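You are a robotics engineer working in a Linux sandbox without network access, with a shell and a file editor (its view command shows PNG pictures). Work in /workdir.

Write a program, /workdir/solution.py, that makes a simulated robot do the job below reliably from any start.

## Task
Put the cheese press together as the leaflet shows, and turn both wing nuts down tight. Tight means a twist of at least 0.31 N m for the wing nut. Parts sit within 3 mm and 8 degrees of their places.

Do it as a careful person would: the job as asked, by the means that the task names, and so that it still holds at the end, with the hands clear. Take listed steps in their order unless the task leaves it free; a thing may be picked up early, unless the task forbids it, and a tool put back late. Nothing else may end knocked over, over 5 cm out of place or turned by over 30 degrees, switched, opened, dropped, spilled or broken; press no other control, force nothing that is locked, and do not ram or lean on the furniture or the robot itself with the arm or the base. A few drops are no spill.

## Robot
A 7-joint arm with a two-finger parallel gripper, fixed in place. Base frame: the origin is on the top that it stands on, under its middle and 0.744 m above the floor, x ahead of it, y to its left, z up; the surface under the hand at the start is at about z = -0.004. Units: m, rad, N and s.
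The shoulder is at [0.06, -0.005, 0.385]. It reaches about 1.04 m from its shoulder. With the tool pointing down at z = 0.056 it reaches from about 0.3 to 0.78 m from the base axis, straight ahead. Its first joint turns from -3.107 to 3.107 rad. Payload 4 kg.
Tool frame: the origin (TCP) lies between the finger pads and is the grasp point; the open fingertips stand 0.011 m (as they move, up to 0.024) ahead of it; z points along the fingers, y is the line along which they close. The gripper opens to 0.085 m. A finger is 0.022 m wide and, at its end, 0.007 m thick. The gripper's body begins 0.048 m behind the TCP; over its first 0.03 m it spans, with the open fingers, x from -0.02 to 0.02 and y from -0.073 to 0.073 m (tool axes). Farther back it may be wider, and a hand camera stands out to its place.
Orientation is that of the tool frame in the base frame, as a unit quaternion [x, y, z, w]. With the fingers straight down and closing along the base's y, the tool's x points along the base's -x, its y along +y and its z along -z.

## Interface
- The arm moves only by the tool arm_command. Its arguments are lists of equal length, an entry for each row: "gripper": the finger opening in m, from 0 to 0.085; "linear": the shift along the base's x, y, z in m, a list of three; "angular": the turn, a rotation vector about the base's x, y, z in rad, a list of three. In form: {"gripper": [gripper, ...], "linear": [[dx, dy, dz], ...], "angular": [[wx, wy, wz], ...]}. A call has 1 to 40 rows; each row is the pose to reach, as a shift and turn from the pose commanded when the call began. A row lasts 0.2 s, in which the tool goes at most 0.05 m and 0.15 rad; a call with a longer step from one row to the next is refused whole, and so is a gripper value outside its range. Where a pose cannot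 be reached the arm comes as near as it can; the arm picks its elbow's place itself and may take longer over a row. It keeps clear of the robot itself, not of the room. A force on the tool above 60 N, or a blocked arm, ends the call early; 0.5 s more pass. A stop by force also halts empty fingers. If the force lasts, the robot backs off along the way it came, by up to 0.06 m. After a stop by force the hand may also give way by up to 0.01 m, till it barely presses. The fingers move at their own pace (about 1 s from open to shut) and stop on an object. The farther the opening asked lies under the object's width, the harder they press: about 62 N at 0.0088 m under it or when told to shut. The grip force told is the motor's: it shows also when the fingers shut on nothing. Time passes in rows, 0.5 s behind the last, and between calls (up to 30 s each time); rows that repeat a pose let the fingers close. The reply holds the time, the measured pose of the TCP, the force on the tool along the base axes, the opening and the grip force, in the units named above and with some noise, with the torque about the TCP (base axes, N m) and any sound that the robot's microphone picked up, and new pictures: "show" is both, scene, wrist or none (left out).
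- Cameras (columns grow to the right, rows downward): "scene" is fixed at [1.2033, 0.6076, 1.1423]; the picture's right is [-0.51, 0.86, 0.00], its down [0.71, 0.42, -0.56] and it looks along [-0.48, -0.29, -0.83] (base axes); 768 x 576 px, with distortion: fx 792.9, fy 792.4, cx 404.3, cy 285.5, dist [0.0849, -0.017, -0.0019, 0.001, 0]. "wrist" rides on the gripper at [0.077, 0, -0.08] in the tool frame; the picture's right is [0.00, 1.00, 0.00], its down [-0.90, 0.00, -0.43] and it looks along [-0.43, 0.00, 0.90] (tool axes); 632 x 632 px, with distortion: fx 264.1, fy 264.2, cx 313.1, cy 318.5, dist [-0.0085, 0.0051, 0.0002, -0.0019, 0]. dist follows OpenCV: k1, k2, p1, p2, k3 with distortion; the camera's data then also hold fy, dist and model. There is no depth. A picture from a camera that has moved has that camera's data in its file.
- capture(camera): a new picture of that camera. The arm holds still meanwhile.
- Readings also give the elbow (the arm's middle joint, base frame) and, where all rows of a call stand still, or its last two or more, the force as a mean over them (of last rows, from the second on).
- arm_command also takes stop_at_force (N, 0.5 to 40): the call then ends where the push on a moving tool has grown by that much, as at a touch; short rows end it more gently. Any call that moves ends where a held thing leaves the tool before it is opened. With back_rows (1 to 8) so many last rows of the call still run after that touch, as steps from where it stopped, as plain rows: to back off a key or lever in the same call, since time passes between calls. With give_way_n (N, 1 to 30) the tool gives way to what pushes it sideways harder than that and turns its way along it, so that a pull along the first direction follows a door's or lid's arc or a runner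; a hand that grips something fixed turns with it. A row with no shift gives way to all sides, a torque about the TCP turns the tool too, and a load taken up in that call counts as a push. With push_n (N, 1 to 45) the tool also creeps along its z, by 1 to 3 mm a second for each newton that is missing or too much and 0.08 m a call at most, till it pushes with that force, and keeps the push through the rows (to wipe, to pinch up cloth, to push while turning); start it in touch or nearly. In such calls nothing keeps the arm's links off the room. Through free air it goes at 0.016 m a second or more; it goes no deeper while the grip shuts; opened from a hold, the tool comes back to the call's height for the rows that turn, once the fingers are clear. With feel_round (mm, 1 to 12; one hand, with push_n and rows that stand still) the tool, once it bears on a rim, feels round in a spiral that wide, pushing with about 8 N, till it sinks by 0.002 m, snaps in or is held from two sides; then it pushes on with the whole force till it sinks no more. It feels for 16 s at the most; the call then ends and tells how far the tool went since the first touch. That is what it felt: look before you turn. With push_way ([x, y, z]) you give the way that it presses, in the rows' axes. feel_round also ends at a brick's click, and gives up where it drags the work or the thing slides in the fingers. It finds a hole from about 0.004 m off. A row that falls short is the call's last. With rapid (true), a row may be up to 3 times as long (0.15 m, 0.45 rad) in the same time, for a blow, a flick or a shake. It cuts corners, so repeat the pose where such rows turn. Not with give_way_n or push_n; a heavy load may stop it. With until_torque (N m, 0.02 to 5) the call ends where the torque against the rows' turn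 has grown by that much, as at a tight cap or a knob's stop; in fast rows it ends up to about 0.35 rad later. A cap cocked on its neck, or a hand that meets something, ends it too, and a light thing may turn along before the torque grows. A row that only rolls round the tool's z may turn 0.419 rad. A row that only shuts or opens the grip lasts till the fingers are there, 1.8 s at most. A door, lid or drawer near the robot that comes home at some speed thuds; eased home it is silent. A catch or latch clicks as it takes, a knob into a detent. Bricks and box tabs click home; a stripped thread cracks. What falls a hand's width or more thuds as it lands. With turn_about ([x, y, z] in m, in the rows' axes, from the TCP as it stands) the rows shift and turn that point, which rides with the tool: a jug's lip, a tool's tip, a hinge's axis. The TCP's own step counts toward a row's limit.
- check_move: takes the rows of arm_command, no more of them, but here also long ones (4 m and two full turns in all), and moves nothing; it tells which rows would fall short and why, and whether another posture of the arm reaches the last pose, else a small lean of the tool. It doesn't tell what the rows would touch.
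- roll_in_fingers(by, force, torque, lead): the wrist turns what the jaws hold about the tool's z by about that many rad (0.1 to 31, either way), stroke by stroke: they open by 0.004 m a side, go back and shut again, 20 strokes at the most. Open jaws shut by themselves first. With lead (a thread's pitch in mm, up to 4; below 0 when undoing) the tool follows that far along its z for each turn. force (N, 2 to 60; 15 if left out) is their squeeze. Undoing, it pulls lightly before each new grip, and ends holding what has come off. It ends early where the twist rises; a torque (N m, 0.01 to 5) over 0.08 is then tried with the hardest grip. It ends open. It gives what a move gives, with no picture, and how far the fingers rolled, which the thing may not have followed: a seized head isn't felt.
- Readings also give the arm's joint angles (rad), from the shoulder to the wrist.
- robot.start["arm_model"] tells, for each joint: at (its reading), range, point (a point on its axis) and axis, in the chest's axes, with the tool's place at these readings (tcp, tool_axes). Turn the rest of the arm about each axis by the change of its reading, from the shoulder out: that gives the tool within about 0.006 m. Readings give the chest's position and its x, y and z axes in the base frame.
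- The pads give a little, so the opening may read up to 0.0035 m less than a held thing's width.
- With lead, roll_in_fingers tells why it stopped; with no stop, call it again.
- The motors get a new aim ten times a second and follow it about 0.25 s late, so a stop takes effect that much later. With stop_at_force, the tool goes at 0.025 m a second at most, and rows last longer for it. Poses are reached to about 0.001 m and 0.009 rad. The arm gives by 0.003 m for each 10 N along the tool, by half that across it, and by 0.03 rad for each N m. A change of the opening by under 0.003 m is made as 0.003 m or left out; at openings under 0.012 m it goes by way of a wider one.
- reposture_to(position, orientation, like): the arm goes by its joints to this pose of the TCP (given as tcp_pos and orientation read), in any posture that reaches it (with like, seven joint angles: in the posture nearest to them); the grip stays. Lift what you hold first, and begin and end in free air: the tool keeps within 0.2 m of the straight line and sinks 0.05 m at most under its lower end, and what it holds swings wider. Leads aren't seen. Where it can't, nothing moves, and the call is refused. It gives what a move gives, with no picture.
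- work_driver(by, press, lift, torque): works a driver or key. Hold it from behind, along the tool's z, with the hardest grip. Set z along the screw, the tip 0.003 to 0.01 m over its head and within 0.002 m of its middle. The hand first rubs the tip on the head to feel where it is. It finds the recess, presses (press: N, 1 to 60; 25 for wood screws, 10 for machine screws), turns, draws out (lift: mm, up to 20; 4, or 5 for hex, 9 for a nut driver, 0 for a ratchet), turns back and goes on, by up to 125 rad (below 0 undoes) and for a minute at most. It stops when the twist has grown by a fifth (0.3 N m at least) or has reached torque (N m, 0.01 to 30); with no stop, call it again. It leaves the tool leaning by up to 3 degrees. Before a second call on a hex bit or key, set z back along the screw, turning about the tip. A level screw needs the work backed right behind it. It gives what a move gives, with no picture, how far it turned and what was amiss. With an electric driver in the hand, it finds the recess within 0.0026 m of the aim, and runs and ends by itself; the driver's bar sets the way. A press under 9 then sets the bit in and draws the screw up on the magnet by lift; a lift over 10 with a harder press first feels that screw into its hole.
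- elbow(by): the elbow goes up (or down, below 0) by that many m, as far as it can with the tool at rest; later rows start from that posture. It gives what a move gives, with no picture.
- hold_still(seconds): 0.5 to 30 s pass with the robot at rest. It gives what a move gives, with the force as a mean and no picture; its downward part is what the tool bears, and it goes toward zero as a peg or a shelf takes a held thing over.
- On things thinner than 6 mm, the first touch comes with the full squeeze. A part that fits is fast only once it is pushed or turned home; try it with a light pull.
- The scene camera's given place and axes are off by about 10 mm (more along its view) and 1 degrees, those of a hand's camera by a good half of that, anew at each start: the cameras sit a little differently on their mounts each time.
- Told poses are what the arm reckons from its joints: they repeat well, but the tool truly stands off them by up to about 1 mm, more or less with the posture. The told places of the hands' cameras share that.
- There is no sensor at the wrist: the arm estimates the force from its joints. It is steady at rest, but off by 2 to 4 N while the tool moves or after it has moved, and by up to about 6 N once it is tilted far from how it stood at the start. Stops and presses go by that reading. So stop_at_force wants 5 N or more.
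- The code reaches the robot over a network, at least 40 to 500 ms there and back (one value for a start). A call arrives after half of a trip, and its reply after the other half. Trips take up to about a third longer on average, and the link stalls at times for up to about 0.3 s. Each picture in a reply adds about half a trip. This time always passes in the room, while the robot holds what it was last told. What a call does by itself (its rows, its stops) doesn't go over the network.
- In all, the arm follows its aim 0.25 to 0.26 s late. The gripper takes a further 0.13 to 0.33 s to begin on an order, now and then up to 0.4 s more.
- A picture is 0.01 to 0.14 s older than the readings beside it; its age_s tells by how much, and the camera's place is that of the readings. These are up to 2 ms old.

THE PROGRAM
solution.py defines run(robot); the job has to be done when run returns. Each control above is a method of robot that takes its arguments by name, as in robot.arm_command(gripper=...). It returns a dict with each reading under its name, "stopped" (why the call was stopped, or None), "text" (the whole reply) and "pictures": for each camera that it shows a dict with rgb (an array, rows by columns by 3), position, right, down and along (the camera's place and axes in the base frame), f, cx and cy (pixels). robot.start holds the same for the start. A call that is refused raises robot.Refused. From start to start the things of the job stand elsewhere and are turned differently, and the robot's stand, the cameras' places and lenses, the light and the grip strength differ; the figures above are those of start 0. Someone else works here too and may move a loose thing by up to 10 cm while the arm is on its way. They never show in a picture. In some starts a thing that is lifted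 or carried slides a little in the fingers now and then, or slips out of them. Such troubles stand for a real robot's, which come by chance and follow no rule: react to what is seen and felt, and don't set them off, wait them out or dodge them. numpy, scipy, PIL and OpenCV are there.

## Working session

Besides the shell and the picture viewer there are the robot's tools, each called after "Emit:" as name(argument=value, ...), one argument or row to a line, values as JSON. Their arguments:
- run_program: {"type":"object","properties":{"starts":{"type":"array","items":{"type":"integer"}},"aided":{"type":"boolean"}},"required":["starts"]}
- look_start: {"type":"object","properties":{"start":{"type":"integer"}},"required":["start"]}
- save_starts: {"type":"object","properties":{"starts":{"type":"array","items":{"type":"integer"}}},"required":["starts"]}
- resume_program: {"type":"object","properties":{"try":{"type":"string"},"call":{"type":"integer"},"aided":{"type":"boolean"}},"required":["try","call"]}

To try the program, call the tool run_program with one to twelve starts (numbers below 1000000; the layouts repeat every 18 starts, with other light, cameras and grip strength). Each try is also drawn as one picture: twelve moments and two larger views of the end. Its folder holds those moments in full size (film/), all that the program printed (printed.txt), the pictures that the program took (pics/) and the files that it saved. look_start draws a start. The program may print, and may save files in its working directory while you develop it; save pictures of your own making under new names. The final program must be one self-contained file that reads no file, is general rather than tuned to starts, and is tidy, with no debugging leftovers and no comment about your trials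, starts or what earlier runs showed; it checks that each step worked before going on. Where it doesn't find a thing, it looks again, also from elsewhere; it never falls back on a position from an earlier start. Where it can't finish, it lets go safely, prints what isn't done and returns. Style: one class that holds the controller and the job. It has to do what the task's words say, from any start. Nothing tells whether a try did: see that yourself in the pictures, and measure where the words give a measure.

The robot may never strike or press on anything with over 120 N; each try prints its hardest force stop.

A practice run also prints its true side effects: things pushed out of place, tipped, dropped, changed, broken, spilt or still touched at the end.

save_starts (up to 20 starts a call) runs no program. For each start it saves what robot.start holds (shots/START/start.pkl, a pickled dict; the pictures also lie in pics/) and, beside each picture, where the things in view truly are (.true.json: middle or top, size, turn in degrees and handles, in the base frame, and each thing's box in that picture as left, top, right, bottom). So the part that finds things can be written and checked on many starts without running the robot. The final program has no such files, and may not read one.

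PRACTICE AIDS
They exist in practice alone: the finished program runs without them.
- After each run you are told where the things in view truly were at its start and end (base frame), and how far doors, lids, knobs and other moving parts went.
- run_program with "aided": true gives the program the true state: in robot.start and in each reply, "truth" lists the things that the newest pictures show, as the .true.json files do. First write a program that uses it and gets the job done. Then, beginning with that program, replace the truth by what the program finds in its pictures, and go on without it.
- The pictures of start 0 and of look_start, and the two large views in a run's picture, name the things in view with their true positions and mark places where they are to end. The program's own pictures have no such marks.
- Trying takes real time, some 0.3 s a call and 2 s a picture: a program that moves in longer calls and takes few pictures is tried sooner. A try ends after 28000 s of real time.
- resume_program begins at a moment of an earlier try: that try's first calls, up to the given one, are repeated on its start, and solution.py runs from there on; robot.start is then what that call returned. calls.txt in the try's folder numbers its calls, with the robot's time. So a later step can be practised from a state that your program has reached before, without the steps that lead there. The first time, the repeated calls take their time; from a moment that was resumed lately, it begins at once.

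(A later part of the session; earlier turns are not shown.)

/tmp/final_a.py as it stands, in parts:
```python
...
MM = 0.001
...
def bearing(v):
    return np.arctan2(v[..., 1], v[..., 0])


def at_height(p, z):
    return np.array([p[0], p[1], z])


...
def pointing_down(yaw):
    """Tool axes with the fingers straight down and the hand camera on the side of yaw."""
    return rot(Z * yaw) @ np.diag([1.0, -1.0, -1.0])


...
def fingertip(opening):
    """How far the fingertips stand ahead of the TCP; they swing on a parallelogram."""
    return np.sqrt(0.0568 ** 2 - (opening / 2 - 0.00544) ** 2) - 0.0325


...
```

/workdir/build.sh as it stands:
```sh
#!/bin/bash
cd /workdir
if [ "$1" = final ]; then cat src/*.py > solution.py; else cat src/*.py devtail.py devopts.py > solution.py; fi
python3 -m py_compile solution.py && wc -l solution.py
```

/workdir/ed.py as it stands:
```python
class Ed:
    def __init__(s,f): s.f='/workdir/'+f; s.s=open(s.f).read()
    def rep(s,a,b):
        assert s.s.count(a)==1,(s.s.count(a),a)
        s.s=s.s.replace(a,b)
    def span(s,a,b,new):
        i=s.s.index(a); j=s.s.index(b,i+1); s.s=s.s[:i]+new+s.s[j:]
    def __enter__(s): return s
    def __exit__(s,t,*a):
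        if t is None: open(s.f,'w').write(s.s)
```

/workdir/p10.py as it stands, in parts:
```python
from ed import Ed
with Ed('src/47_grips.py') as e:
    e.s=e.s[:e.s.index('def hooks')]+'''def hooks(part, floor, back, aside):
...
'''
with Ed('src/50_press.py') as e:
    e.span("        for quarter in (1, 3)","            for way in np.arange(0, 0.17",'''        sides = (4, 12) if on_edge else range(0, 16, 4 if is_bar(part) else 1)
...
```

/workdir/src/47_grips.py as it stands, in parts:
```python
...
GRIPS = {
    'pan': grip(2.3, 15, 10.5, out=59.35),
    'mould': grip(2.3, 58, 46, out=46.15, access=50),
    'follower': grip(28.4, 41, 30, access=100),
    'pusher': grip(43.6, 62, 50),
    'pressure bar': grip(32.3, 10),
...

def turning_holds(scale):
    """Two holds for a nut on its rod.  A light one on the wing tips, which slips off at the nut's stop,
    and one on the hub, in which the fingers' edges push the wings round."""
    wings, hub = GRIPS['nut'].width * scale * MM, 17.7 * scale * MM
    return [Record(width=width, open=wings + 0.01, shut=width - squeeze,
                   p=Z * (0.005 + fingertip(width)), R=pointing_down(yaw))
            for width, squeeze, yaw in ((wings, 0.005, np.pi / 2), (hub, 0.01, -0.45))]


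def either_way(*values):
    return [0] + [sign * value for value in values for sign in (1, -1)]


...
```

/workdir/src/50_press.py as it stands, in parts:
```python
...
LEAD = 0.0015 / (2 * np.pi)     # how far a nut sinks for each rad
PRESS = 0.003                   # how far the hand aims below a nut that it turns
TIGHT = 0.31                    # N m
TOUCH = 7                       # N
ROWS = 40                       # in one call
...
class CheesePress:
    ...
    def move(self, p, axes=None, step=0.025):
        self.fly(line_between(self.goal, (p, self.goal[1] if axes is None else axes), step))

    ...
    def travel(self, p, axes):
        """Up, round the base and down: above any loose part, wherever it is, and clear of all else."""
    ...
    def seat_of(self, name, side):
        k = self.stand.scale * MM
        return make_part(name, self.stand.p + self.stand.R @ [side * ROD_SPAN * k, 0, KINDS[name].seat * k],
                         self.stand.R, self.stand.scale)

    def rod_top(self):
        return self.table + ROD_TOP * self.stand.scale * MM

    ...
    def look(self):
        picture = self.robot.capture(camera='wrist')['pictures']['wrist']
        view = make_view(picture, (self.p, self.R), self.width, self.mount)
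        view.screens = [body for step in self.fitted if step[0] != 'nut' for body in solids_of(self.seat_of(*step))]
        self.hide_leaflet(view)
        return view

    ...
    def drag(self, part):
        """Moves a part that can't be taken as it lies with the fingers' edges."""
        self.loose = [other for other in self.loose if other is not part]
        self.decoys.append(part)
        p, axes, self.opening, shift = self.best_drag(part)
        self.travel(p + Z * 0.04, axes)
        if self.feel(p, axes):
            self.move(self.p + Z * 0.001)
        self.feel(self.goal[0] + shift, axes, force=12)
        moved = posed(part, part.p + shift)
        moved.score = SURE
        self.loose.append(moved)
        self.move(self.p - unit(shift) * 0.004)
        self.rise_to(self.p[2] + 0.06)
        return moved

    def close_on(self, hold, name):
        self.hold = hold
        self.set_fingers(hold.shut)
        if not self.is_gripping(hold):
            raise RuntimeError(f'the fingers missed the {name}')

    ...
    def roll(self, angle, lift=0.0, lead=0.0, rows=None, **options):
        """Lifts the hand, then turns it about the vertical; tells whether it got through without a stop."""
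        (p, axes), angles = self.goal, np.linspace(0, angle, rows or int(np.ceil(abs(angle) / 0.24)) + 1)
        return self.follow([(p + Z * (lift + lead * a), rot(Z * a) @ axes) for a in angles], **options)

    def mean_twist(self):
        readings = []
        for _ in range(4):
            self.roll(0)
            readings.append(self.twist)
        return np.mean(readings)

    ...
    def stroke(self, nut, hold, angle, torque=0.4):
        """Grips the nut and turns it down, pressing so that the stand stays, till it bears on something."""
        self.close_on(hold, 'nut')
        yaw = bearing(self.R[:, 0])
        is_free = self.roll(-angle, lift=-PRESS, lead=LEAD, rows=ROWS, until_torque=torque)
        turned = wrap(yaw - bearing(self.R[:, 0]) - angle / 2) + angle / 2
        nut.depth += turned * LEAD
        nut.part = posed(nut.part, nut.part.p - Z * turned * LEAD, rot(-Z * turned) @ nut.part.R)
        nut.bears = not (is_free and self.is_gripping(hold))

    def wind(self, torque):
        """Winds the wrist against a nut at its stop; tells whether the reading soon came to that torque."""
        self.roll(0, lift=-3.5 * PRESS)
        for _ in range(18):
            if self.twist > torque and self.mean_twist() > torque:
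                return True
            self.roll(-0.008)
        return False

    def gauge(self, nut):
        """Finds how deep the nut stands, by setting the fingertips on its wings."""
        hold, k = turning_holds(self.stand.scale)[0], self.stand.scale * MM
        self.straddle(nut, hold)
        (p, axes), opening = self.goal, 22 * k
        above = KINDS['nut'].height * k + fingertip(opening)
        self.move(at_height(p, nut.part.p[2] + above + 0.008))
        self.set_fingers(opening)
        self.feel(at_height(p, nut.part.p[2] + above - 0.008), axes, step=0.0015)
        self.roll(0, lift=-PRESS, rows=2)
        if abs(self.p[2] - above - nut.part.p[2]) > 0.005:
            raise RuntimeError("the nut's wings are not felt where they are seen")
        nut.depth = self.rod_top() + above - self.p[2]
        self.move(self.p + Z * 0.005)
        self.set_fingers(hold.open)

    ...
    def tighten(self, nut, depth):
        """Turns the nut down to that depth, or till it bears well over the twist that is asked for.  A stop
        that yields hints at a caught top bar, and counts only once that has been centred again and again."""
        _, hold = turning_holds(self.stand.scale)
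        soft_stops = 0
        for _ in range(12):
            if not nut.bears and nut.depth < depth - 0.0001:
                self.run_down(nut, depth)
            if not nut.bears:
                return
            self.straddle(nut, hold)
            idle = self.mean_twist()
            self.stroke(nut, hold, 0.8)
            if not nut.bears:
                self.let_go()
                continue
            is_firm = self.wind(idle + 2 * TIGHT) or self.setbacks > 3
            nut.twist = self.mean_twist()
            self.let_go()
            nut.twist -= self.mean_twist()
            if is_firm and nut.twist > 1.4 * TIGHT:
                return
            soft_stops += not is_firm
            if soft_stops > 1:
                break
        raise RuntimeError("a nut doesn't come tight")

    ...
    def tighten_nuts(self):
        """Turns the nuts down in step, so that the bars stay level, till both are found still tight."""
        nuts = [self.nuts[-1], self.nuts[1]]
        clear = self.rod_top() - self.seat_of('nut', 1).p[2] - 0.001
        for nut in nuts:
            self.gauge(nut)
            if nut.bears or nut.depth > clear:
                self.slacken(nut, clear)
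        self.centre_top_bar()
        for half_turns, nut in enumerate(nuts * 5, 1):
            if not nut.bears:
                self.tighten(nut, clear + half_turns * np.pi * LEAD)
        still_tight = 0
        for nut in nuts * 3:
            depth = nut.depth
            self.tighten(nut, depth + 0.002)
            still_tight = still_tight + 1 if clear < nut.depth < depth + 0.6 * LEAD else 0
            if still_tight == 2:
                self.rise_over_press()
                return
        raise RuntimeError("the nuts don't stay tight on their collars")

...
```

```bash
cd /workdir && cp -r src /tmp/src_bak5 && cat > /tmp/e1.py <<'E'
from ed import Ed
with Ed('src/47_grips.py') as e:
    e.span('def turning_holds(scale):','def either_way','''def turning_holds(scale):
    """Two holds for a nut on its rod.  A light one on the wing tips, which slips off at the nut's stop,
    and one on the hub, in which the fingers' edges push the wings round.  So that the stand doesn't
    turn along, the hand aims below the nut by press."""
    wings, hub = GRIPS['nut'].width * scale * MM, 17.7 * scale * MM
    return [Record(width=width, open=wings + 0.01, shut=width - squeeze, press=press,
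                   p=Z * (0.005 + fingertip(width)), R=pointing_down(yaw))
            for width, squeeze, press, yaw in ((wings, 0.005, 0.003, np.pi / 2), (hub, 0.01, 0.013, -0.45))]


''')
with Ed('src/50_press.py') as e:
    e.rep("PRESS = 0.003                   # how far the hand aims below a nut that it turns\n","")
    e.rep('''        """Grips the nut and turns it down, pressing so that the stand stays, till it bears on something."""
        self.close_on(hold, 'nut')
        yaw = bearing(self.R[:, 0])
        is_free = self.roll(-angle, lift=-PRESS, lead=LEAD, rows=ROWS, until_torque=torque)
''','''        """Grips the nut and turns it down till it bears on something."""
        self.close_on(hold, 'nut')
        self.roll(0, lift=-hold.press, rows=2)
        yaw = bearing(self.R[:, 0])
        is_free = self.roll(-angle, lead=LEAD, rows=ROWS, until_torque=torque)
''')
    e.rep("        self.roll(0, lift=-3.5 * PRESS)\n","        self.roll(0, lift=self.p[2] - self.hold.press - self.goal[0][2])\n")
    e.rep("self.roll(0, lift=-PRESS, rows=2)","self.roll(0, lift=-hold.press, rows=2)")
    e.rep('''            self.travel(p + Z * 0.04, axes)
        view = self.look()
        if from_afar:''','''            self.travel(p + Z * 0.04, axes)
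        else:
            self.move(at_height(self.goal[0], self.p[2]))
        view = self.look()
        if from_afar:''')
    e.rep('''        """Turns the nut down to that depth, or till it bears well over the twist that is asked for.  A stop
        that yields hints at a caught top bar, and counts only once that has been centred again and again."""''',
'''        """Turns the nut down to that depth, or till it bears well over the twist that is asked for.
        An early stop that yields doesn't count: it hints at a caught top bar."""''')
    e.rep("or self.setbacks > 3\n","or nut.depth > self.collar_depth() + 0.0006\n")
    e.rep("        clear = self.rod_top() - self.seat_of('nut', 1).p[2] - 0.001\n","        clear = self.collar_depth() - 0.0024\n")
    e.rep('''    def mean_twist(self):''','''    def collar_depth(self):
        """How deep a nut is gauged when it first touches its collar."""
        return self.rod_top() - self.seat_of('nut', 1).p[2] + 0.0014

    def mean_twist(self):''')
E
PYTHONPATH=. python3 /tmp/e1.py && grep -n "PRESS\b" src/*.py; ./build.sh; grep -n "def turning_holds" -A12 src/47_grips.py
```

```text
2015 solution.py
61:def turning_holds(scale):
62-    """Two holds for a nut on its rod.  A light one on the wing tips, which slips off at the nut's stop,
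63-    and one on the hub, in which the fingers' edges push the wings round.  So that the stand doesn't
64-    turn along, the hand aims below the nut by press."""
65-    wings, hub = GRIPS['nut'].width * scale * MM, 17.7 * scale * MM
66-    return [Record(width=width, open=wings + 0.01, shut=width - squeeze, press=press,
67-                   p=Z * (0.005 + fingertip(width)), R=pointing_down(yaw))
68-            for width, squeeze, press, yaw in ((wings, 0.005, 0.003, np.pi / 2), (hub, 0.01, 0.013, -0.45))]
69-
70-
71-def either_way(*values):
72-    return [0] + [sign * value for value in values for sign in (1, -1)]
73-
```

Emit:
resume_program(
  try="046_start123",
  call=707,
  aided=true,
)

```text
start 123: the program ran to its end; ended at 2424 s after 399 calls; force stops 0; side effects: none; picture: runs/056_start123/film.png
truly, at the start (base frame, m): cheese press stand middle [0.39, 0.065, 0.097], turned -179.0 degrees; whey pan middle [0.591, 0.097, 0.008], turned -180.0 degrees; cheese mould middle [0.596, -0.041, 0.032], turned 2.0 degrees; follower disc middle [0.711, -0.003, 0.024], turned -179.0 degrees; pusher block middle [0.689, 0.097, 0.04], turned -179.0 degrees; pressure bar middle [0.828, 0.096, 0.007], turned -85.0 degrees; top bar middle [0.72, -0.123, 0.004], turned -3.0 degrees; coil spring middle [0.738, 0.165, 0.018], turned 43.0 degrees; thrust collar middle [0.682, 0.15, 0.003], turned -65.0 degrees; coil spring middle [0.779, -0.004, 0.018], turned -101.0 degrees; thrust collar middle [0.591, 0.097, 0.007], turned 90.0 degrees; wing nut middle [0.763, 0.088, 0.006], turned 168.0 degrees; wing nut middle [0.7, 0.057, 0.01], turned -179.0 degrees
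truly, at the end (base frame, m): cheese press stand middle [0.391, 0.066, 0.097], turned -180.0 degrees; whey pan middle [0.39, 0.067, 0.037], turned 166.0 degrees; cheese mould middle [0.389, 0.066, 0.064], turned 18.0 degrees; follower disc middle [0.389, 0.066, 0.059], turned -133.0 degrees; pusher block middle [0.39, 0.066, 0.084], turned -133.0 degrees; pressure bar middle [0.39, 0.066, 0.124], turned 180.0 degrees; top bar middle [0.391, 0.067, 0.173], turned 0.0 degrees; coil spring middle [0.479, 0.067, 0.15], turned 43.0 degrees; thrust collar middle [0.303, 0.067, 0.182], turned -80.0 degrees; coil spring middle [0.304, 0.067, 0.151], turned 169.0 degrees; thrust collar middle [0.478, 0.067, 0.182], turned 89.0 degrees; wing nut middle [0.303, 0.066, 0.198], turned -135.0 degrees; wing nut middle [0.479, 0.067, 0.197], turned 136.0 degrees; cheese press leaflet middle [0.392, -0.232, 0.123], turned 174.0 degrees
  truth sta 97.0 y-179|pus 83.7 t1|pre 123.7 (-1.7 0.1) t1|spr 152.3 t1|spr 149.0 t1|top 173.7 (0.3 0.1) t1|col 184.0 t1|col 180.7 t1|nut 199.7 y-34|nut 196.0 y164
  truth sta 97.0 y-179|pus 84.0 t1|pre 124.0 (-1.6 -0.7) t1|spr 153.0 t1|spr 148.7 t1|top 174.0 (0.4 -0.7) t1|col 185.0 t1|col 180.7 t1|nut 200.0 y-165|nut 196.0 y168
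  truth sta 97.0 y-179|pus 84.3|pre 124.7 (0.2 -0.6)|spr 151.3|spr 151.3|top 174.3 (0.2 -0.6)|col 183.0|col 183.0|nut 200.0 y15|nut 200.0 y118
  truth sta 97.0 y-179|pus 84.3|pre 124.7 (0.1 -0.6)|spr 151.3|spr 151.3|top 174.3 (0.1 -0.6)|col 183.0|col 183.0|nut 200.0 y15|nut 199.0 y137
  truth sta 97.0 y-179|pus 84.3|pre 124.7 (-0.1 -0.5)|spr 151.3|spr 151.3|top 174.3 (-0.1 -0.5)|col 183.0|col 183.3|nut 198.0 y15|nut 199.0 y137
  truth sta 97.0 y-179|pus 84.0|pre 124.0 (-0.4 -0.4)|spr 151.3|spr 150.3|top 174.0 (0.7 0.6)|col 183.0|col 182.0|nut 198.0 y15|nut 197.0 y137
  truth sta 97.0 y-179|pus 83.7|pre 123.7 (-1.5 -0.3)|spr 150.7|spr 150.3|top 173.3 (-0.4 0.7)|col 182.3|col 182.0|nut 198.0 y-135|nut 197.0 y137
  truth sta 97.0 y-180|pus 83.7|pre 123.7 (-1.5 0.6)|spr 150.7|spr 150.3|top 173.3 (-0.5 1.6)|col 182.3|col 182.0|nut 198.0 y-135|nut 197.0 y136
  truth sta 97.0 y-180|pus 83.7|pre 123.7 (-1.6 0.3)|spr 150.7|spr 150.3|top 173.3 (-0.6 1.3)|col 182.3|col 182.0|nut 198.0 y-135|nut 197.0 y137
  truth sta 97.0 y-180|pus 83.7|pre 123.7 (-1.6 -0.0)|spr 150.7|spr 150.3|top 173.3 (-0.6 1.0)|col 182.3|col 182.0|nut 198.0 y-135|nut 197.0 y136
The press is put together, and both wing nuts are tight.
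end sta 97.0 y-180|pus 83.7|pre 123.7 (-1.6 -0.0)|spr 150.7|spr 150.3|top 173.3 (-0.6 1.0)|col 182.3|col 182.0|nut 198.0 y-135|nut 197.0 y136
```

```bash
cd /workdir && grep -v "truth\|straddle" runs/056_start123/log.txt | cut -c1-200; awk '{for(i=1;i<=NF;i++) if($i=="F"){gsub(/[],]/,"",$(i+3)); if($(i+3)+0>m)m=$(i+3)+0}} END{print "max Fz",m}' runs/056_start123/dev_calls.txt
```

```text
[31] mount [ 1.9  1.1  5.7 -3.9  3.1 -6.8] table -0.0003 scale 0.971 stand [390.5  65.9  15.7] yaw 1 tilt 0 sc 0.39 leaflet True scores []
[37]   seated True sc 0.40 [0.8 1.9 2.6] (err [0.1 0.7 3.4] yaw 161 tilt 0)
[43]   seated True sc 0.58 [-0.6 -0.1  0.1] (err [ 1.6  0.  -0.6] yaw -34 tilt 0)
[43]   counted 1.98
[54]   gauged -1 5.89 centre z 199.52
[62]   stroke False depth 5.42 w 0.0173 q [-0.09  0.24 -0.41  2.37  0.17  0.55  0.52]
[70]   stroke False depth 4.94 w 0.0173 q [ 0.1   0.22 -0.18  2.38  0.08  0.56 -0.55]
[71]   counted 1.98
[82]   gauged 1 9.39 centre z 196.02
[90]   stroke False depth 8.92 w 0.0177 q [-0.17  0.57 -0.47  1.85  0.34  0.8   0.85]
[98]   stroke False depth 8.44 w 0.0173 q [ 0.05  0.52 -0.15  1.86  0.11  0.76 -0.08]
[106]   stroke False depth 7.96 w 0.0173 q [-0.31  0.63 -0.7   1.85  0.53  0.86  1.53]
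[114]   stroke False depth 7.49 w 0.0173 q [-0.13  0.55 -0.4   1.86  0.28  0.79  0.62]
[122]   stroke False depth 7.01 w 0.0177 q [ 0.08  0.52 -0.11  1.87  0.08  0.76 -0.32]
[130]   stroke False depth 6.53 w 0.0173 q [-0.29  0.61 -0.65  1.85  0.49  0.85  1.28]
[138]   stroke False depth 6.05 w 0.0177 q [-0.1   0.54 -0.37  1.86  0.26  0.78  0.36]
[146]   stroke False depth 5.58 w 0.0173 q [ 0.1   0.51 -0.07  1.85  0.05  0.78 -0.58]
[154]   stroke False depth 5.10 w 0.0168 q [-0.27  0.6  -0.62  1.85  0.45  0.84  1.04]
[165]   middle at z 192.1 [ 0.5  -0.34] 1.0
[177]   nut -1 at -0.33 free
[198]   nut 1 at 0.50 free
[214]   nut -1 at 1.17 free
[235]   nut 1 at 2.00 free
[245]   stroke True depth 7.81 w 0.0428 q [ 0.48  0.22  0.26  2.4  -0.11  0.53 -0.91]
[257]   stroke True depth 7.82 w 0.0177 q [ 0.26  0.22 -0.    2.39  0.01  0.53  0.08]
[266]   wind True
[275]   nut -1 at 1.79 twist 0.46
[285]   stroke True depth 8.02 w 0.0428 q [ 0.1   0.52 -0.07  1.86  0.05  0.76  0.62]
[297]   stroke True depth 8.03 w 0.0177 q [-0.11  0.55 -0.38  1.86  0.28  0.78  1.5 ]
[324]   wind True
[333]   nut 1 at 2.00 twist 0.59
[346]   stroke True depth 7.82 w 0.0173 q [ 0.15  0.22 -0.12  2.38  0.04  0.54  0.02]
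[355]   wind True
[364]   nut -1 at 1.79 twist 0.47
[377]   stroke True depth 8.03 w 0.0177 q [-0.12  0.56 -0.39  1.85  0.28  0.79  1.51]
[387]   wind True
[396]   nut 1 at 2.00 twist 0.57
[398] >>> The press is put together, and both wing nuts are tight.
[399] >>> end sta 97.0 y-180|pus 83.7|pre 123.7 (-1.6 -0.0)|spr 150.7|spr 150.3|top 173.3 (-0.6 1.0)|col 182.3|col 182.0|nut 198.0 y-135|nut 197.0 y136
[399] end t 2424.1 real 1560
max Fz 40.5
```

```bash
cd /workdir && cat > /tmp/e1.py <<'E'
from ed import Ed
with Ed('src/50_press.py') as e:
    e.rep("        soft_stops = 0\n","        soft_stops, aim = 0, 2 * TIGHT\n")
    e.rep("self.wind(idle + 2 * TIGHT)","self.wind(idle + aim)")
    e.rep("            soft_stops += not is_firm\n","            soft_stops, aim = soft_stops + (not is_firm), aim + 0.08\n")
E
PYTHONPATH=. python3 /tmp/e1.py && echo 'def main(job): job.assemble()' > devopts.py && ./build.sh && grep -n "def tighten(" -A28 src/50_press.py
```

```text
1957 solution.py
704:    def tighten(self, nut, depth):
705-        """Turns the nut down to that depth, or till it bears well over the twist that is asked for.
706-        An early stop that yields doesn't count: it hints at a caught top bar."""
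707-        _, hold = turning_holds(self.stand.scale)
708-        soft_stops, aim = 0, 2 * TIGHT
709-        for _ in range(12):
710-            if not nut.bears and nut.depth < depth - 0.0001:
711-                self.run_down(nut, depth)
712-            if not nut.bears:
713-                return
714-            self.straddle(nut, hold)
715-            idle = self.mean_twist()
716-            self.stroke(nut, hold, 0.8)
717-            if not nut.bears:
718-                self.let_go()
719-                continue
720-            is_firm = self.wind(idle + aim) or nut.depth > self.collar_depth() + 0.0006
721-            nut.twist = self.mean_twist()
722-            self.let_go()
723-            nut.twist -= self.mean_twist()
724-            if is_firm and nut.twist > 1.4 * TIGHT:
725-                return
726-            soft_stops, aim = soft_stops + (not is_firm), aim + 0.08
727-            if soft_stops > 1:
728-                break
729-        raise RuntimeError("a nut doesn't come tight")
730-
731-    def centre_top_bar(self):
732-        """Off the middle, the bar may be caught where the rods' threads end and their shanks begin."""
```

Emit:
run_program(
  starts=[124,125,126,127,128,129,130,131],
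)

```text
start 124: the program ran to its end; ended at 1319 s after 547 calls; force stops 0; side effects: none; picture: runs/057_start124/film.png
truly, at the start (base frame, m): cheese press stand middle [0.305, 0.261, 0.09], turned -137.0 degrees; whey pan middle [0.42, 0.431, 0.001], turned -137.0 degrees; cheese mould middle [0.507, 0.338, 0.025], turned 47.0 degrees; follower disc middle [0.589, 0.425, 0.016], turned -137.0 degrees; pusher block middle [0.471, 0.536, 0.033], turned -135.0 degrees; pressure bar middle [0.743, 0.408, 0.0], turned -58.0 degrees; top bar middle [0.604, 0.304, -0.004], turned -139.0 degrees; coil spring middle [0.542, 0.496, 0.01], turned 170.0 degrees; thrust collar middle [0.522, 0.575, -0.005], turned 79.0 degrees; coil spring middle [0.645, 0.395, 0.01], turned -47.0 degrees; thrust collar middle [0.42, 0.431, -0.001], turned 133.0 degrees; wing nut middle [0.609, 0.361, 0.002], turned 43.0 degrees; wing nut middle [0.617, 0.518, -0.002], turned 25.0 degrees
truly, at the end (base frame, m): cheese press stand middle [0.305, 0.261, 0.09], turned -137.0 degrees; whey pan middle [0.305, 0.26, 0.029], turned -155.0 degrees; cheese mould middle [0.306, 0.26, 0.057], turned 74.0 degrees; follower disc middle [0.306, 0.261, 0.052], turned -34.0 degrees; pusher block middle [0.306, 0.261, 0.077], turned -106.0 degrees; pressure bar middle [0.306, 0.261, 0.117], turned 43.0 degrees; top bar middle [0.306, 0.261, 0.167], turned -137.0 degrees; coil spring middle [0.37, 0.321, 0.144], turned 167.0 degrees; thrust collar middle [0.24, 0.201, 0.176], turned 17.0 degrees; coil spring middle [0.241, 0.201, 0.144], turned -62.0 degrees; thrust collar middle [0.37, 0.32, 0.176], turned 140.0 degrees; wing nut middle [0.37, 0.321, 0.194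], turned -111.0 degrees; wing nut middle [0.241, 0.2, 0.193], turned 60.0 degrees; cheese press leaflet middle [0.52, 0.042, 0.115], turned -137.0 degrees
Setback: the hand didn't get to its place.
Setback: the hand is caught.
Setback: the hand is caught.
Setback: the hand is caught.
Setback: the hand is caught.
Setback: the hand is caught.
Setback: the hand is caught.
Setback: the hand is caught.
While letting go: the hand is caught.
While letting go: the hand is caught.
While letting go: the hand is caught.
Not done: turning the wing nuts down tight.

start 125: the program ran to its end; ended at 1591 s after 742 calls; force stops 0; side effects: none; picture: runs/057_start125/film.png
truly, at the start (base frame, m): cheese press stand middle [0.331, 0.209, 0.1], turned -129.0 degrees; whey pan middle [0.422, 0.393, 0.009], turned 141.0 degrees; cheese mould middle [0.525, 0.303, 0.034], turned 53.0 degrees; follower disc middle [0.591, 0.41, 0.025], turned 141.0 degrees; pusher block middle [0.501, 0.458, 0.042], turned -39.0 degrees; pressure bar middle [0.62, 0.541, 0.008], turned 156.0 degrees; top bar middle [0.72, 0.364, 0.004], turned 34.0 degrees; coil spring middle [0.475, 0.514, 0.018], turned -6.0 degrees; thrust collar middle [0.537, 0.186, 0.004], turned -89.0 degrees; coil spring middle [0.496, 0.543, 0.018], turned 139.0 degrees; thrust collar middle [0.422, 0.393, 0.007], turned 141.0 degrees; wing nut middle [0.618, 0.349, 0.011], turned 51.0 degrees; wing nut middle [0.538, 0.44, 0.011], turned -129.0 degrees
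truly, at the end (base frame, m): cheese press stand middle [0.326, 0.212, 0.1], turned -132.0 degrees; whey pan middle [0.327, 0.213, 0.038], turned 130.0 degrees; cheese mould middle [0.326, 0.212, 0.066], turned 40.0 degrees; follower disc middle [0.326, 0.212, 0.061], turned 144.0 degrees; pusher block middle [0.326, 0.212, 0.086], turned -111.0 degrees; pressure bar middle [0.326, 0.212, 0.128], turned -132.0 degrees; top bar middle [0.326, 0.212, 0.179], turned 48.0 degrees; coil spring middle [0.386, 0.279, 0.155], turned -33.0 degrees; thrust collar middle [0.266, 0.144, 0.188], turned -175.0 degrees; coil spring middle [0.266, 0.145, 0.155], turned 128.0 degrees; thrust collar middle [0.385, 0.28, 0.188], turned -103.0 degrees; wing nut middle [0.266, 0.145, 0.203], turned -122.0 degrees; wing nut middle [0.386, 0.28, 0.203], turned 51.0 degrees; cheese press leaflet middle [0.576, 0.029, 0.128], turned -129.0 degrees
Setback: the collar is no longer where it was.
The press is put together, and both wing nuts are tight.

start 126: the program ran to its end; ended at 1913 s after 866 calls; force stops 0; side effects: none; picture: runs/057_start126/film.png
truly, at the start (base frame, m): cheese press stand middle [0.442, 0.228, 0.096], turned -179.0 degrees; whey pan middle [0.642, 0.275, 0.006], turned 91.0 degrees; cheese mould middle [0.643, 0.135, 0.03], turned 1.0 degrees; follower disc middle [0.763, 0.156, 0.021], turned 91.0 degrees; pusher block middle [0.759, 0.311, 0.038], turned -40.0 degrees; pressure bar middle [0.88, 0.214, 0.005], turned 80.0 degrees; top bar middle [0.768, 0.028, 0.001], turned -11.0 degrees; coil spring middle [0.492, 0.088, 0.015], turned 147.0 degrees; thrust collar middle [0.603, 0.053, 0.0], turned 53.0 degrees;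 coil spring middle [0.783, 0.096, 0.015], turned -89.0 degrees; thrust collar middle [0.642, 0.275, 0.004], turned 91.0 degrees; wing nut middle [0.733, 0.096, 0.007], turned 1.0 degrees; wing nut middle [0.752, 0.217, 0.007], turned 179.0 degrees; cheese press leaflet middle [0.442, -0.078, 0.124], turned 180.0 degrees
truly, at the end (base frame, m): cheese press stand middle [0.445, 0.226, 0.096], turned -179.0 degrees; whey pan middle [0.445, 0.226, 0.034], turned 92.0 degrees; cheese mould middle [0.445, 0.226, 0.062], turned 17.0 degrees; follower disc middle [0.445, 0.226, 0.057], turned 168.0 degrees; pusher block middle [0.446, 0.226, 0.082], turned -85.0 degrees; pressure bar middle [0.445, 0.226, 0.123], turned 1.0 degrees; top bar middle [0.445, 0.226, 0.174], turned 1.0 degrees; coil spring middle [0.535, 0.228, 0.151], turned 175.0 degrees; thrust collar middle [0.356, 0.224, 0.183], turned -36.0 degrees; coil spring middle [0.356, 0.224, 0.15], turned -60.0 degrees; thrust collar middle [0.535, 0.228, 0.183], turned 151.0 degrees; wing nut middle [0.356, 0.224, 0.198], turned -11.0 degrees; wing nut middle [0.534, 0.228, 0.199], turned 99.0 degrees; cheese press leaflet middle [0.442, -0.078, 0.124], turned 180.0 degrees
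The press is put together, and both wing nuts are tight.

start 127: the program ran to its end; ended at 2170 s after 833 calls; force stops 0; side effects: none; picture: runs/057_start127/film.png
truly, at the start (base frame, m): cheese press stand middle [0.397, 0.08, 0.1], turned -180.0 degrees; whey pan middle [0.597, 0.125, 0.005], turned -180.0 degrees; cheese mould middle [0.597, -0.015, 0.03], turned 0.0 degrees; follower disc middle [0.717, 0.006, 0.021], turned -180.0 degrees; pusher block middle [0.713, 0.098, 0.039], turned -92.0 degrees; pressure bar middle [0.831, 0.056, 0.004], turned -90.0 degrees; top bar middle [0.772, -0.116, 0.0], turned 6.0 degrees; coil spring middle [0.5, -0.025, 0.014], turned -170.0 degrees; thrust collar middle [0.767, 0.076, -0.001], turned 90.0 degrees; coil spring middle [0.765, -0.058, 0.014], turned -90.0 degrees; thrust collar middle [0.597, 0.125, 0.003], turned 90.0 degrees; wing nut middle [0.688, -0.054, 0.007], turned 0.0 degrees; wing nut middle [0.757, 0.164, 0.002], turned 167.0 degrees; cheese press leaflet middle [0.399, -0.219, 0.122], turned -174.0 degrees
truly, at the end (base frame, m): cheese press stand middle [0.397, 0.078, 0.1], turned 180.0 degrees; whey pan middle [0.396, 0.078, 0.035], turned -179.0 degrees; cheese mould middle [0.396, 0.078, 0.064], turned 30.0 degrees; follower disc middle [0.396, 0.078, 0.059], turned 165.0 degrees; pusher block middle [0.396, 0.077, 0.085], turned -62.0 degrees; pressure bar middle [0.396, 0.078, 0.128], turned 180.0 degrees; top bar middle [0.397, 0.078, 0.182], turned 0.0 degrees; coil spring middle [0.49, 0.078, 0.157], turned -64.0 degrees; thrust collar middle [0.302, 0.078, 0.191], turned 90.0 degrees; coil spring middle [0.302, 0.078, 0.157], turned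 -19.0 degrees; thrust collar middle [0.49, 0.078, 0.191], turned 99.0 degrees; wing nut middle [0.491, 0.077, 0.208], turned 45.0 degrees; wing nut middle [0.302, 0.078, 0.208], turned -43.0 degrees; cheese press leaflet middle [0.399, -0.219, 0.122], turned -174.0 degrees
The press is put together, and both wing nuts are tight.

start 128: the program ran to its end; ended at 3092 s after 866 calls; force stops 0; side effects: none; picture: runs/057_start128/film.png
truly, at the start (base frame, m): cheese press stand middle [0.358, 0.109, 0.095], turned -130.0 degrees; whey pan middle [0.452, 0.291, 0.006], turned 140.0 degrees; cheese mould middle [0.563, 0.121, 0.03], turned 50.0 degrees; follower disc middle [0.621, 0.306, 0.021], turned -130.0 degrees; pusher block middle [0.496, 0.403, 0.038], turned -46.0 degrees; pressure bar middle [0.648, 0.407, 0.005], turned 142.0 degrees; top bar middle [0.727, 0.239, 0.001], turned 34.0 degrees; coil spring middle [0.572, 0.209, 0.015], turned -146.0 degrees; thrust collar middle [0.572, 0.364, 0.001], turned 132.0 degrees; coil spring middle [0.541, 0.429, 0.015], turned -121.0 degrees; thrust collar middle [0.452, 0.291, 0.005], turned 140.0 degrees; wing nut middle [0.648, 0.244, 0.008], turned 50.0 degrees; wing nut middle [0.506, 0.19, 0.004], turned -14.0 degrees; cheese press leaflet middle [0.592, -0.087, 0.129], turned -130.0 degrees
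truly, at the end (base frame, m): cheese press stand middle [0.364, 0.11, 0.095], turned -129.0 degrees; whey pan middle [0.364, 0.11, 0.035], turned 130.0 degrees; cheese mould middle [0.364, 0.111, 0.062], turned 131.0 degrees; follower disc middle [0.364, 0.111, 0.057], turned -108.0 degrees; pusher block middle [0.364, 0.111, 0.082], turned -71.0 degrees; pressure bar middle [0.364, 0.11, 0.123], turned -130.0 degrees; top bar middle [0.364, 0.109, 0.173], turned 50.0 degrees; coil spring middle [0.42, 0.177, 0.149], turned -158.0 degrees; thrust collar middle [0.308, 0.042, 0.181], turned 165.0 degrees; coil spring middle [0.308, 0.041, 0.149], turned -147.0 degrees; thrust collar middle [0.42, 0.178, 0.181], turned -173.0 degrees; wing nut middle [0.42, 0.177, 0.201], turned 26.0 degrees; wing nut middle [0.442, 0.127, 0.037], turned 141.0 degrees; cheese press leaflet middle [0.592, -0.087, 0.129], turned -130.0 degrees
Setback: the stand is not in sight.
Setback: there is no way to take the nut.
Setback: there is no way to take the nut.
Setback: there is no way to take the nut.
Setback: there is no way to take the nut.
Setback: there is no way to take the nut.
Setback: there is no way to take the nut.
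Setback: there is no way to take the nut.
Setback: there is no way to take the nut.
Setback: there is no way to take the nut.
Setback: the nut is not in sight.
Not done: fitting the nut, turning the wing nuts down tight.

start 129: the program ran to its end; ended at 1836 s after 829 calls; force stops 0; side effects: none; picture: runs/057_start129/film.png
truly, at the start (base frame, m): cheese press stand middle [0.392, 0.077, 0.095], turned -180.0 degrees; whey pan middle [0.592, 0.122, 0.002], turned 90.0 degrees; cheese mould middle [0.601, -0.012, 0.027], turned 1.0 degrees; follower disc middle [0.712, 0.003, 0.018], turned -180.0 degrees; pusher block middle [0.692, 0.103, 0.035], turned -90.0 degrees; pressure bar middle [0.802, 0.053, 0.001], turned 90.0 degrees; top bar middle [0.706, -0.123, -0.003], turned 8.0 degrees; coil spring middle [0.483, -0.081, 0.011], turned -149.0 degrees; thrust collar middle [0.762, 0.073, -0.004], turned 90.0 degrees; coil spring middle [0.728, -0.065, 0.011], turned -68.0 degrees; thrust collar middle [0.592, 0.122, 0.0], turned 90.0 degrees; wing nut middle [0.697, 0.159, -0.001], turned 15.0 degrees; wing nut middle [0.702, 0.063, 0.004], turned -180.0 degrees; cheese press leaflet middle [0.37, -0.232, 0.117], turned 176.0 degrees
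truly, at the end (base frame, m): cheese press stand middle [0.392, 0.077, 0.095], turned -180.0 degrees; whey pan middle [0.392, 0.077, 0.032], turned 77.0 degrees; cheese mould middle [0.392, 0.077, 0.06], turned 30.0 degrees; follower disc middle [0.393, 0.077, 0.055], turned -120.0 degrees; pusher block middle [0.393, 0.077, 0.081], turned -44.0 degrees; pressure bar middle [0.392, 0.076, 0.124], turned 0.0 degrees; top bar middle [0.392, 0.077, 0.176], turned 0.0 degrees; coil spring middle [0.485, 0.077, 0.152], turned -131.0 degrees; thrust collar middle [0.299, 0.077, 0.185], turned 72.0 degrees; coil spring middle [0.299, 0.076, 0.152], turned 23.0 degrees; thrust collar middle [0.485, 0.077, 0.186], turned 67.0 degrees; wing nut middle [0.485, 0.077, 0.202], turned -119.0 degrees; wing nut middle [0.299, 0.076, 0.202], turned 64.0 degrees; cheese press leaflet middle [0.37, -0.232, 0.117], turned 176.0 degrees
Setback: the nut slipped out of the fingers.
The press is put together, and both wing nuts are tight.

start 130: the program ran to its end; ended at 2054 s after 930 calls; force stops 0; side effects: none; picture: runs/057_start130/film.png
truly, at the start (base frame, m): cheese press stand middle [0.313, 0.209, 0.099], turned -141.0 degrees; whey pan middle [0.44, 0.369, 0.006], turned -141.0 degrees; cheese mould middle [0.528, 0.26, 0.032], turned 39.0 degrees; follower disc middle [0.609, 0.351, 0.022], turned -141.0 degrees; pusher block middle [0.531, 0.416, 0.04], turned -141.0 degrees; pressure bar middle [0.608, 0.518, 0.005], turned -49.0 degrees; top bar middle [0.719, 0.274, 0.002], turned 55.0 degrees; coil spring middle [0.594, 0.435, 0.016], turned -18.0 degrees; thrust collar middle [0.511, 0.478, 0.001], turned -117.0 degrees;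 coil spring middle [0.556, 0.492, 0.016], turned 11.0 degrees; thrust collar middle [0.44, 0.369, 0.005], turned 129.0 degrees; wing nut middle [0.623, 0.285, 0.008], turned 39.0 degrees; wing nut middle [0.564, 0.391, 0.008], turned -141.0 degrees; cheese press leaflet middle [0.512, -0.03, 0.127], turned -142.0 degrees
truly, at the end (base frame, m): cheese press stand middle [0.311, 0.209, 0.099], turned -142.0 degrees; whey pan middle [0.31, 0.21, 0.036], turned -148.0 degrees; cheese mould middle [0.311, 0.209, 0.065], turned 79.0 degrees; follower disc middle [0.311, 0.209, 0.059], turned -151.0 degrees; pusher block middle [0.31, 0.21, 0.085], turned -103.0 degrees; pressure bar middle [0.311, 0.209, 0.128], turned -142.0 degrees; top bar middle [0.311, 0.21, 0.18], turned 38.0 degrees; coil spring middle [0.383, 0.267, 0.155], turned -38.0 degrees; thrust collar middle [0.239, 0.153, 0.189], turned -149.0 degrees; coil spring middle [0.239, 0.153, 0.156], turned 35.0 degrees; thrust collar middle [0.383, 0.266, 0.188], turned 131.0 degrees; wing nut middle [0.239, 0.152, 0.205], turned 178.0 degrees; wing nut middle [0.384, 0.266, 0.204], turned -7.0 degrees; cheese press leaflet middle [0.512, -0.03, 0.127], turned -142.0 degrees
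Setback: the mould slipped out of the fingers.
Setback: the follower is no longer where it was.
Setback: the follower slipped out of the fingers.
Setback: the top bar slipped out of the fingers.
Setback: the nut slipped out of the fingers.
The press is put together, and both wing nuts are tight.

start 131: the program ran to its end; ended at 4999 s after 1881 calls; force stops 0; side effects: none; picture: runs/057_start131/film.png
truly, at the start (base frame, m): cheese press stand middle [0.414, 0.027, 0.093], turned 175.0 degrees; whey pan middle [0.618, 0.055, 0.004], turned 175.0 degrees; cheese mould middle [0.598, -0.074, 0.028], turned -2.0 degrees; follower disc middle [0.727, -0.075, 0.019], turned 175.0 degrees; pusher block middle [0.732, 0.095, 0.036], turned -149.0 degrees; pressure bar middle [0.825, -0.023, 0.003], turned 87.0 degrees; top bar middle [0.819, -0.198, 0.0], turned -4.0 degrees; coil spring middle [0.443, -0.105, 0.013], turned 138.0 degrees; thrust collar middle [0.629, -0.189, -0.001], turned 11.0 degrees; coil spring middle [0.768, 0.028, 0.013], turned 150.0 degrees; thrust collar middle [0.618, 0.055, 0.003], turned 85.0 degrees; wing nut middle [0.703, -0.137, 0.006], turned -10.0 degrees; wing nut middle [0.729, -0.013, 0.006], turned 177.0 degrees; cheese press leaflet middle [0.361, -0.257, 0.118], turned 171.0 degrees
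truly, at the end (base frame, m): cheese press stand middle [0.414, 0.027, 0.093], turned 175.0 degrees; whey pan middle [0.415, 0.027, 0.033], turned 155.0 degrees; cheese mould middle [0.414, 0.027, 0.061], turned 24.0 degrees; follower disc middle [0.415, 0.027, 0.056], turned -145.0 degrees; pusher block middle [0.415, 0.027, 0.08], turned -94.0 degrees; pressure bar middle [0.415, 0.027, 0.121], turned -5.0 degrees; top bar middle [0.819, -0.198, 0.0], turned -4.0 degrees; coil spring middle [0.327, 0.035, 0.147], turned 179.0 degrees; thrust collar middle [0.629, -0.189, -0.001], turned 11.0 degrees; coil spring middle [0.644, -0.058, 0.003], turned -157.0 degrees; thrust collar middle [0.499, -0.125, -0.001], turned 107.0 degrees; wing nut middle [0.703, -0.137, 0.006], turned -10.0 degrees; wing nut middle [0.729, -0.013, 0.006], turned 177.0 degrees; cheese press leaflet middle [0.361, -0.257, 0.118], turned 171.0 degrees
Setback: the spring slipped out of the fingers.
Setback: the spring cannot be brought into a good grip.
Setback: the spring cannot be brought into a good grip.
Setback: the spring cannot be brought into a good grip.
Setback: the spring is not in sight.
Setback: the spring is not in sight.
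Setback: the spring is not in sight.
Setback: the spring is not in sight.
Not done: fitting the spring, fitting the top bar, fitting the collar, fitting the collar, fitting the nut, fitting the nut, turning the wing nuts down tight.
```

```bash
cd /workdir; tail -32 runs/057_start124/log.txt | cut -c1-260; tail -32 runs/057_start124/dev_calls.txt | cut -c1-330
```

```text
[526]   nut -1 at 1.25 free
[527]    ! {'out of reach, approached as far as the arm can': "row 1 (row 1: the arm would meet the robot's body; short by 0.019 m and 0.0 rad)"}
[527] >>> Setback: the hand didn't get to its place.
[527] RECOVER t 1300.9
[529]    ! {'out of reach, approached as far as the arm can': "row 2 (row 2: the arm would meet the robot's body; short by 0.006 m and 0.0 rad)"}
[529] >>> Setback: the hand is caught.
[529] RECOVER t 1302.9
[531]    ! {'out of reach, approached as far as the arm can': "row 1 (row 1: the arm would meet the robot's body; short by 0.005 m and 0.0 rad)"}
[531] >>> Setback: the hand is caught.
[531] RECOVER t 1304.6
[533]    ! {'out of reach, approached as far as the arm can': "row 1 (row 1: the arm would meet the robot's body; short by 0.005 m and 0.0 rad)"}
[533] >>> Setback: the hand is caught.
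[533] RECOVER t 1306.4
[535]    ! {'out of reach, approached as far as the arm can': "row 1 (row 1: the arm would meet the robot's body; short by 0.005 m and 0.0 rad)"}
[535] >>> Setback: the hand is caught.
[535] RECOVER t 1308.1
[537]    ! {'out of reach, approached as far as the arm can': "row 1 (row 1: the arm would meet the robot's body; short by 0.005 m and 0.0 rad)"}
[537] >>> Setback: the hand is caught.
[537] RECOVER t 1309.9
[539]    ! {'out of reach, approached as far as the arm can': "row 1 (row 1: the arm would meet the robot's body; short by 0.005 m and 0.0 rad)"}
[539] >>> Setback: the hand is caught.
[539] RECOVER t 1311.6
[541]    ! {'out of reach, approached as far as the arm can': "row 1 (row 1: the arm would meet the robot's body; short by 0.005 m and 0.0 rad)"}
[541] >>> Setback: the hand is caught.
[543]    ! {'out of reach, approached as far as the arm can': "row 1 (row 1: the arm would meet the robot's body; short by 0.005 m and 0.0 rad)"}
[543] >>> While letting go: the hand is caught.
[545]    ! {'out of reach, approached as far as the arm can': "row 1 (row 1: the arm would meet the robot's body; short by 0.005 m and 0.0 rad)"}
[545] >>> While letting go: the hand is caught.
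[547]    ! {'out of reach, approached as far as the arm can': "row 1 (row 1: the arm would meet the robot's body; short by 0.005 m and 0.0 rad)"}
[547] >>> While letting go: the hand is caught.
[547] >>> Not done: turning the wing nuts down tight.
[547] end t 1318.7 real 1750
516 arm_command 8 {'stop_at_force': 7} t 1268.0 [0.2407, 0.2002, 0.2097] F [1.0, 1.2, 1.3] T [-0.34, 0.12, 0.15] w 0.0538 0.1 q [ 0.91  0.26  0.09  2.35 -0.04  0.53  1.83] yaw 2609  
517 arm_command 1 {} t 1268.8 [0.2407, 0.2004, 0.21] F [1.08, 1.25, 1.39] T [-0.34, 0.13, 0.14] w 0.0538 0.2 q [ 0.91  0.26  0.09  2.35 -0.04  0.53  1.83] yaw 2609  
518 arm_command 2 {} t 1270.7 [0.2407, 0.2004, 0.2101] F [1.1, 1.36, 1.73] T [-0.35, 0.11, 0.14] w 0.0429 26.4 q [ 0.91  0.26  0.09  2.35 -0.04  0.53  1.83] yaw 2608  
519 arm_command 2 {} t 1271.7 [0.2407, 0.2004, 0.2101] F [-0.1, 0.2, 10.1] T [-0.4, 0.16, 0.14] w 0.0429 26.4 q [ 0.91  0.26  0.09  2.35 -0.04  0.53  1.83] yaw 2608  
520 arm_command 40 {'until_torque': 0.4} t 1280.2 [0.2403, 0.2007, 0.2093] F [-1.3, 1.3, 10.3] T [-0.48, 0.18, 0.16] w 0.0429 26.3 q [ 1.58  0.36  0.95  2.37 -0.53  0.62 -0.94] yaw -728  
521 arm_command 2 {} t 1282.0 [0.2403, 0.2007, 0.2093] F [1.54, 1.88, 0.51] T [-0.44, 0.18, 0.15] w 0.0538 0.1 q [ 1.58  0.36  0.95  2.37 -0.53  0.62 -0.95] yaw -728  
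522 arm_command 15 {} t 1286.7 [0.2409, 0.2001, 0.209] F [1.0, 0.6, -0.1] T [-0.27, 0.12, 0.01] w 0.0538 0.1 q [ 1.53  0.34  0.88  2.37 -0.48  0.6   2.14] yaw 2424  
523 arm_command 2 {} t 1288.8 [0.241, 0.2003, 0.2093] F [1.31, 1.39, 0.83] T [-0.48, 0.0, 0.17] w 0.0429 26.3 q [ 1.53  0.34  0.88  2.37 -0.48  0.6   2.13] yaw 2413  
524 arm_command 2 {} t 1289.8 [0.241, 0.2003, 0.2093] F [-0.2, 0.1, 10.7] T [-0.53, 0.01, 0.14] w 0.0429 26.9 q [ 1.53  0.34  0.88  2.37 -0.48  0.6   2.13] yaw 2413  
525 arm_command 40 {'until_torque': 0.4} t 1298.3 [0.2404, 0.2008, 0.2086] F [-1.9, -0.4, 10.1] T [-0.23, 0.04, 0.09] w 0.0429 26.8 q [ 1.58  0.36  0.95  2.37 -0.52  0.62 -0.76] yaw -537  
526 arm_command 2 {} t 1300.2 [0.2404, 0.2008, 0.2086] F [1.21, -0.03, 0.15] T [-0.17, 0.07, 0.05] w 0.0538 0.1 q [ 1.58  0.36  0.95  2.37 -0.52  0.62 -0.76] yaw -538  
527 arm_command 2 {} t 1300.9 [0.2404, 0.2008, 0.2086] F [1.3, 0.0, 0.0] T [-0.16, 0.07, 0.04] w 0.0538 0.0 q [ 1.58  0.36  0.95  2.37 -0.52  0.62 -0.76] yaw -538  {'out of reach, approached as far as the arm can': "row 1 (row 1: the arm would meet the robot's body; short by 0.019 m and 0.0 rad)"}
528 arm_command 2 {} t 1301.9 [0.2403, 0.2008, 0.2086] F [1.23, -0.01, 0.05] T [-0.16, 0.09, 0.06] w 0.0538 0.1 q [ 1.58  0.36  0.95  2.37 -0.52  0.62 -0.76] yaw -538  
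529 arm_command 3 {'stop_at_force': 12} t 1302.9 [0.2404, 0.2007, 0.2095] F [2.2, 0.5, -0.7] T [-0.2, 0.35, -0.02] w 0.0538 0.0 q [ 1.58  0.36  0.95  2.37 -0.52  0.62 -0.77] yaw -538  {'out of reach, approached as far as the arm can': "row 2 (row 2: the arm would meet the robot's body; short by 0.006 m and 0.0 rad)"}
530 arm_command 2 {} t 1303.8 [0.2404, 0.2006, 0.2094] F [2.18, 0.5, -0.7] T [-0.22, 0.33, -0.01] w 0.0538 0.0 q [ 1.58  0.36  0.95  2.37 -0.52  0.62 -0.77] yaw -538  
531 arm_command 2 {'stop_at_force': 12} t 1304.6 [0.2404, 0.2006, 0.2094] F [2.1, 0.5, -0.7] T [-0.21, 0.34, 0.0] w 0.0538 0.1 q [ 1.58  0.36  0.95  2.37 -0.52  0.62 -0.77] yaw -538  {'out of reach, approached as far as the arm can': "row 1 (row 1: the arm would meet the robot's body; short by 0.005 m and 0.0 rad)"}
532 arm_command 2 {} t 1305.6 [0.2403, 0.2006, 0.2094] F [2.18, 0.47, -0.69] T [-0.21, 0.35, 0.0] w 0.0538 0.0 q [ 1.58  0.36  0.95  2.37 -0.52  0.62 -0.76] yaw -538  
533 arm_command 2 {'stop_at_force': 12} t 1306.4 [0.2404, 0.2006, 0.2094] F [2.2, 0.4, -0.6] T [-0.2, 0.35, -0.02] w 0.0538 0.1 q [ 1.58  0.36  0.95  2.37 -0.52  0.62 -0.77] yaw -538  {'out of reach, approached as far as the arm can': "row 1 (row 1: the arm would meet the robot's body; short by 0.005 m and 0.0 rad)"}
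534 arm_command 2 {} t 1307.4 [0.2403, 0.2006, 0.2094] F [2.2, 0.45, -0.66] T [-0.2, 0.37, -0.01] w 0.0538 0.0 q [ 1.58  0.36  0.95  2.37 -0.52  0.62 -0.77] yaw -538  
535 arm_command 2 {'stop_at_force': 12} t 1308.1 [0.2403, 0.2006, 0.2094] F [2.3, 0.4, -0.7] T [-0.2, 0.37, 0.01] w 0.0538 0.0 q [ 1.58  0.36  0.95  2.37 -0.52  0.62 -0.77] yaw -538  {'out of reach, approached as far as the arm can': "row 1 (row 1: the arm would meet the robot's body; short by 0.005 m and 0.0 rad)"}
536 arm_command 2 {} t 1309.1 [0.2404, 0.2006, 0.2094] F [2.19, 0.43, -0.65] T [-0.2, 0.33, 0.01] w 0.0538 0.1 q [ 1.58  0.36  0.95  2.37 -0.52  0.62 -0.77] yaw -538  
537 arm_command 2 {'stop_at_force': 12} t 1309.9 [0.2404, 0.2006, 0.2094] F [2.2, 0.5, -0.7] T [-0.2, 0.35, 0.0] w 0.0538 0.1 q [ 1.58  0.36  0.95  2.37 -0.52  0.62 -0.77] yaw -538  {'out of reach, approached as far as the arm can': "row 1 (row 1: the arm would meet the robot's body; short by 0.005 m and 0.0 rad)"}
538 arm_command 2 {} t 1310.9 [0.2403, 0.2006, 0.2094] F [2.22, 0.46, -0.7] T [-0.22, 0.34, 0.0] w 0.0538 0.0 q [ 1.58  0.36  0.95  2.37 -0.52  0.62 -0.77] yaw -538  
539 arm_command 2 {'stop_at_force': 12} t 1311.6 [0.2404, 0.2006, 0.2094] F [2.1, 0.4, -0.7] T [-0.21, 0.34, -0.01] w 0.0538 0.1 q [ 1.58  0.36  0.95  2.37 -0.52  0.62 -0.77] yaw -538  {'out of reach, approached as far as the arm can': "row 1 (row 1: the arm would meet the robot's body; short by 0.005 m and 0.0 rad)"}
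540 arm_command 2 {} t 1312.6 [0.2403, 0.2006, 0.2094] F [2.25, 0.47, -0.76] T [-0.21, 0.39, 0.01] w 0.0538 0.1 q [ 1.58  0.36  0.95  2.37 -0.52  0.62 -0.77] yaw -538  
541 arm_command 2 {'stop_at_force': 12} t 1313.4 [0.2403, 0.2006, 0.2094] F [2.3, 0.4, -0.8] T [-0.21, 0.37, 0.01] w 0.0538 0.1 q [ 1.58  0.36  0.95  2.37 -0.52  0.62 -0.77] yaw -538  {'out of reach, approached as far as the arm can': "row 1 (row 1: the arm would meet the robot's body; short by 0.005 m and 0.0 rad)"}
542 arm_command 2 {} t 1314.4 [0.2404, 0.2006, 0.2094] F [2.3, 0.49, -0.81] T [-0.22, 0.36, 0.01] w 0.0538 0.0 q [ 1.58  0.36  0.95  2.37 -0.52  0.62 -0.77] yaw -538  
543 arm_command 2 {'stop_at_force': 12} t 1315.2 [0.2403, 0.2006, 0.2094] F [2.3, 0.5, -0.9] T [-0.21, 0.36, -0.02] w 0.0538 0.0 q [ 1.58  0.36  0.95  2.37 -0.52  0.62 -0.77] yaw -538  {'out of reach, approached as far as the arm can': "row 1 (row 1: the arm would meet the robot's body; short by 0.005 m and 0.0 rad)"}
544 arm_command 2 {} t 1316.1 [0.2403, 0.2006, 0.2094] F [2.34, 0.52, -0.81] T [-0.23, 0.37, 0.0] w 0.0538 0.1 q [ 1.58  0.36  0.95  2.37 -0.52  0.62 -0.77] yaw -538  
545 arm_command 2 {'stop_at_force': 12} t 1316.9 [0.2404, 0.2006, 0.2094] F [2.4, 0.5, -0.8] T [-0.21, 0.36, -0.02] w 0.0538 0.1 q [ 1.58  0.36  0.95  2.37 -0.52  0.62 -0.77] yaw -538  {'out of reach, approached as far as the arm can': "row 1 (row 1: the arm would meet the robot's body; short by 0.005 m and 0.0 rad)"}
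546 arm_command 2 {} t 1317.9 [0.2403, 0.2006, 0.2094] F [2.35, 0.53, -0.8] T [-0.21, 0.37, 0.0] w 0.0538 0.0 q [ 1.58  0.36  0.95  2.37 -0.52  0.62 -0.76] yaw -538  
547 arm_command 2 {'stop_at_force': 12} t 1318.7 [0.2404, 0.2006, 0.2094] F [2.3, 0.6, -0.8] T [-0.21, 0.37, 0.02] w 0.0538 0.1 q [ 1.58  0.36  0.95  2.37 -0.52  0.62 -0.77] yaw -538  {'out of reach, approached as far as the arm can': "row 1 (row 1: the arm would meet the robot's body; short by 0.005 m and 0.0 rad)"}
```

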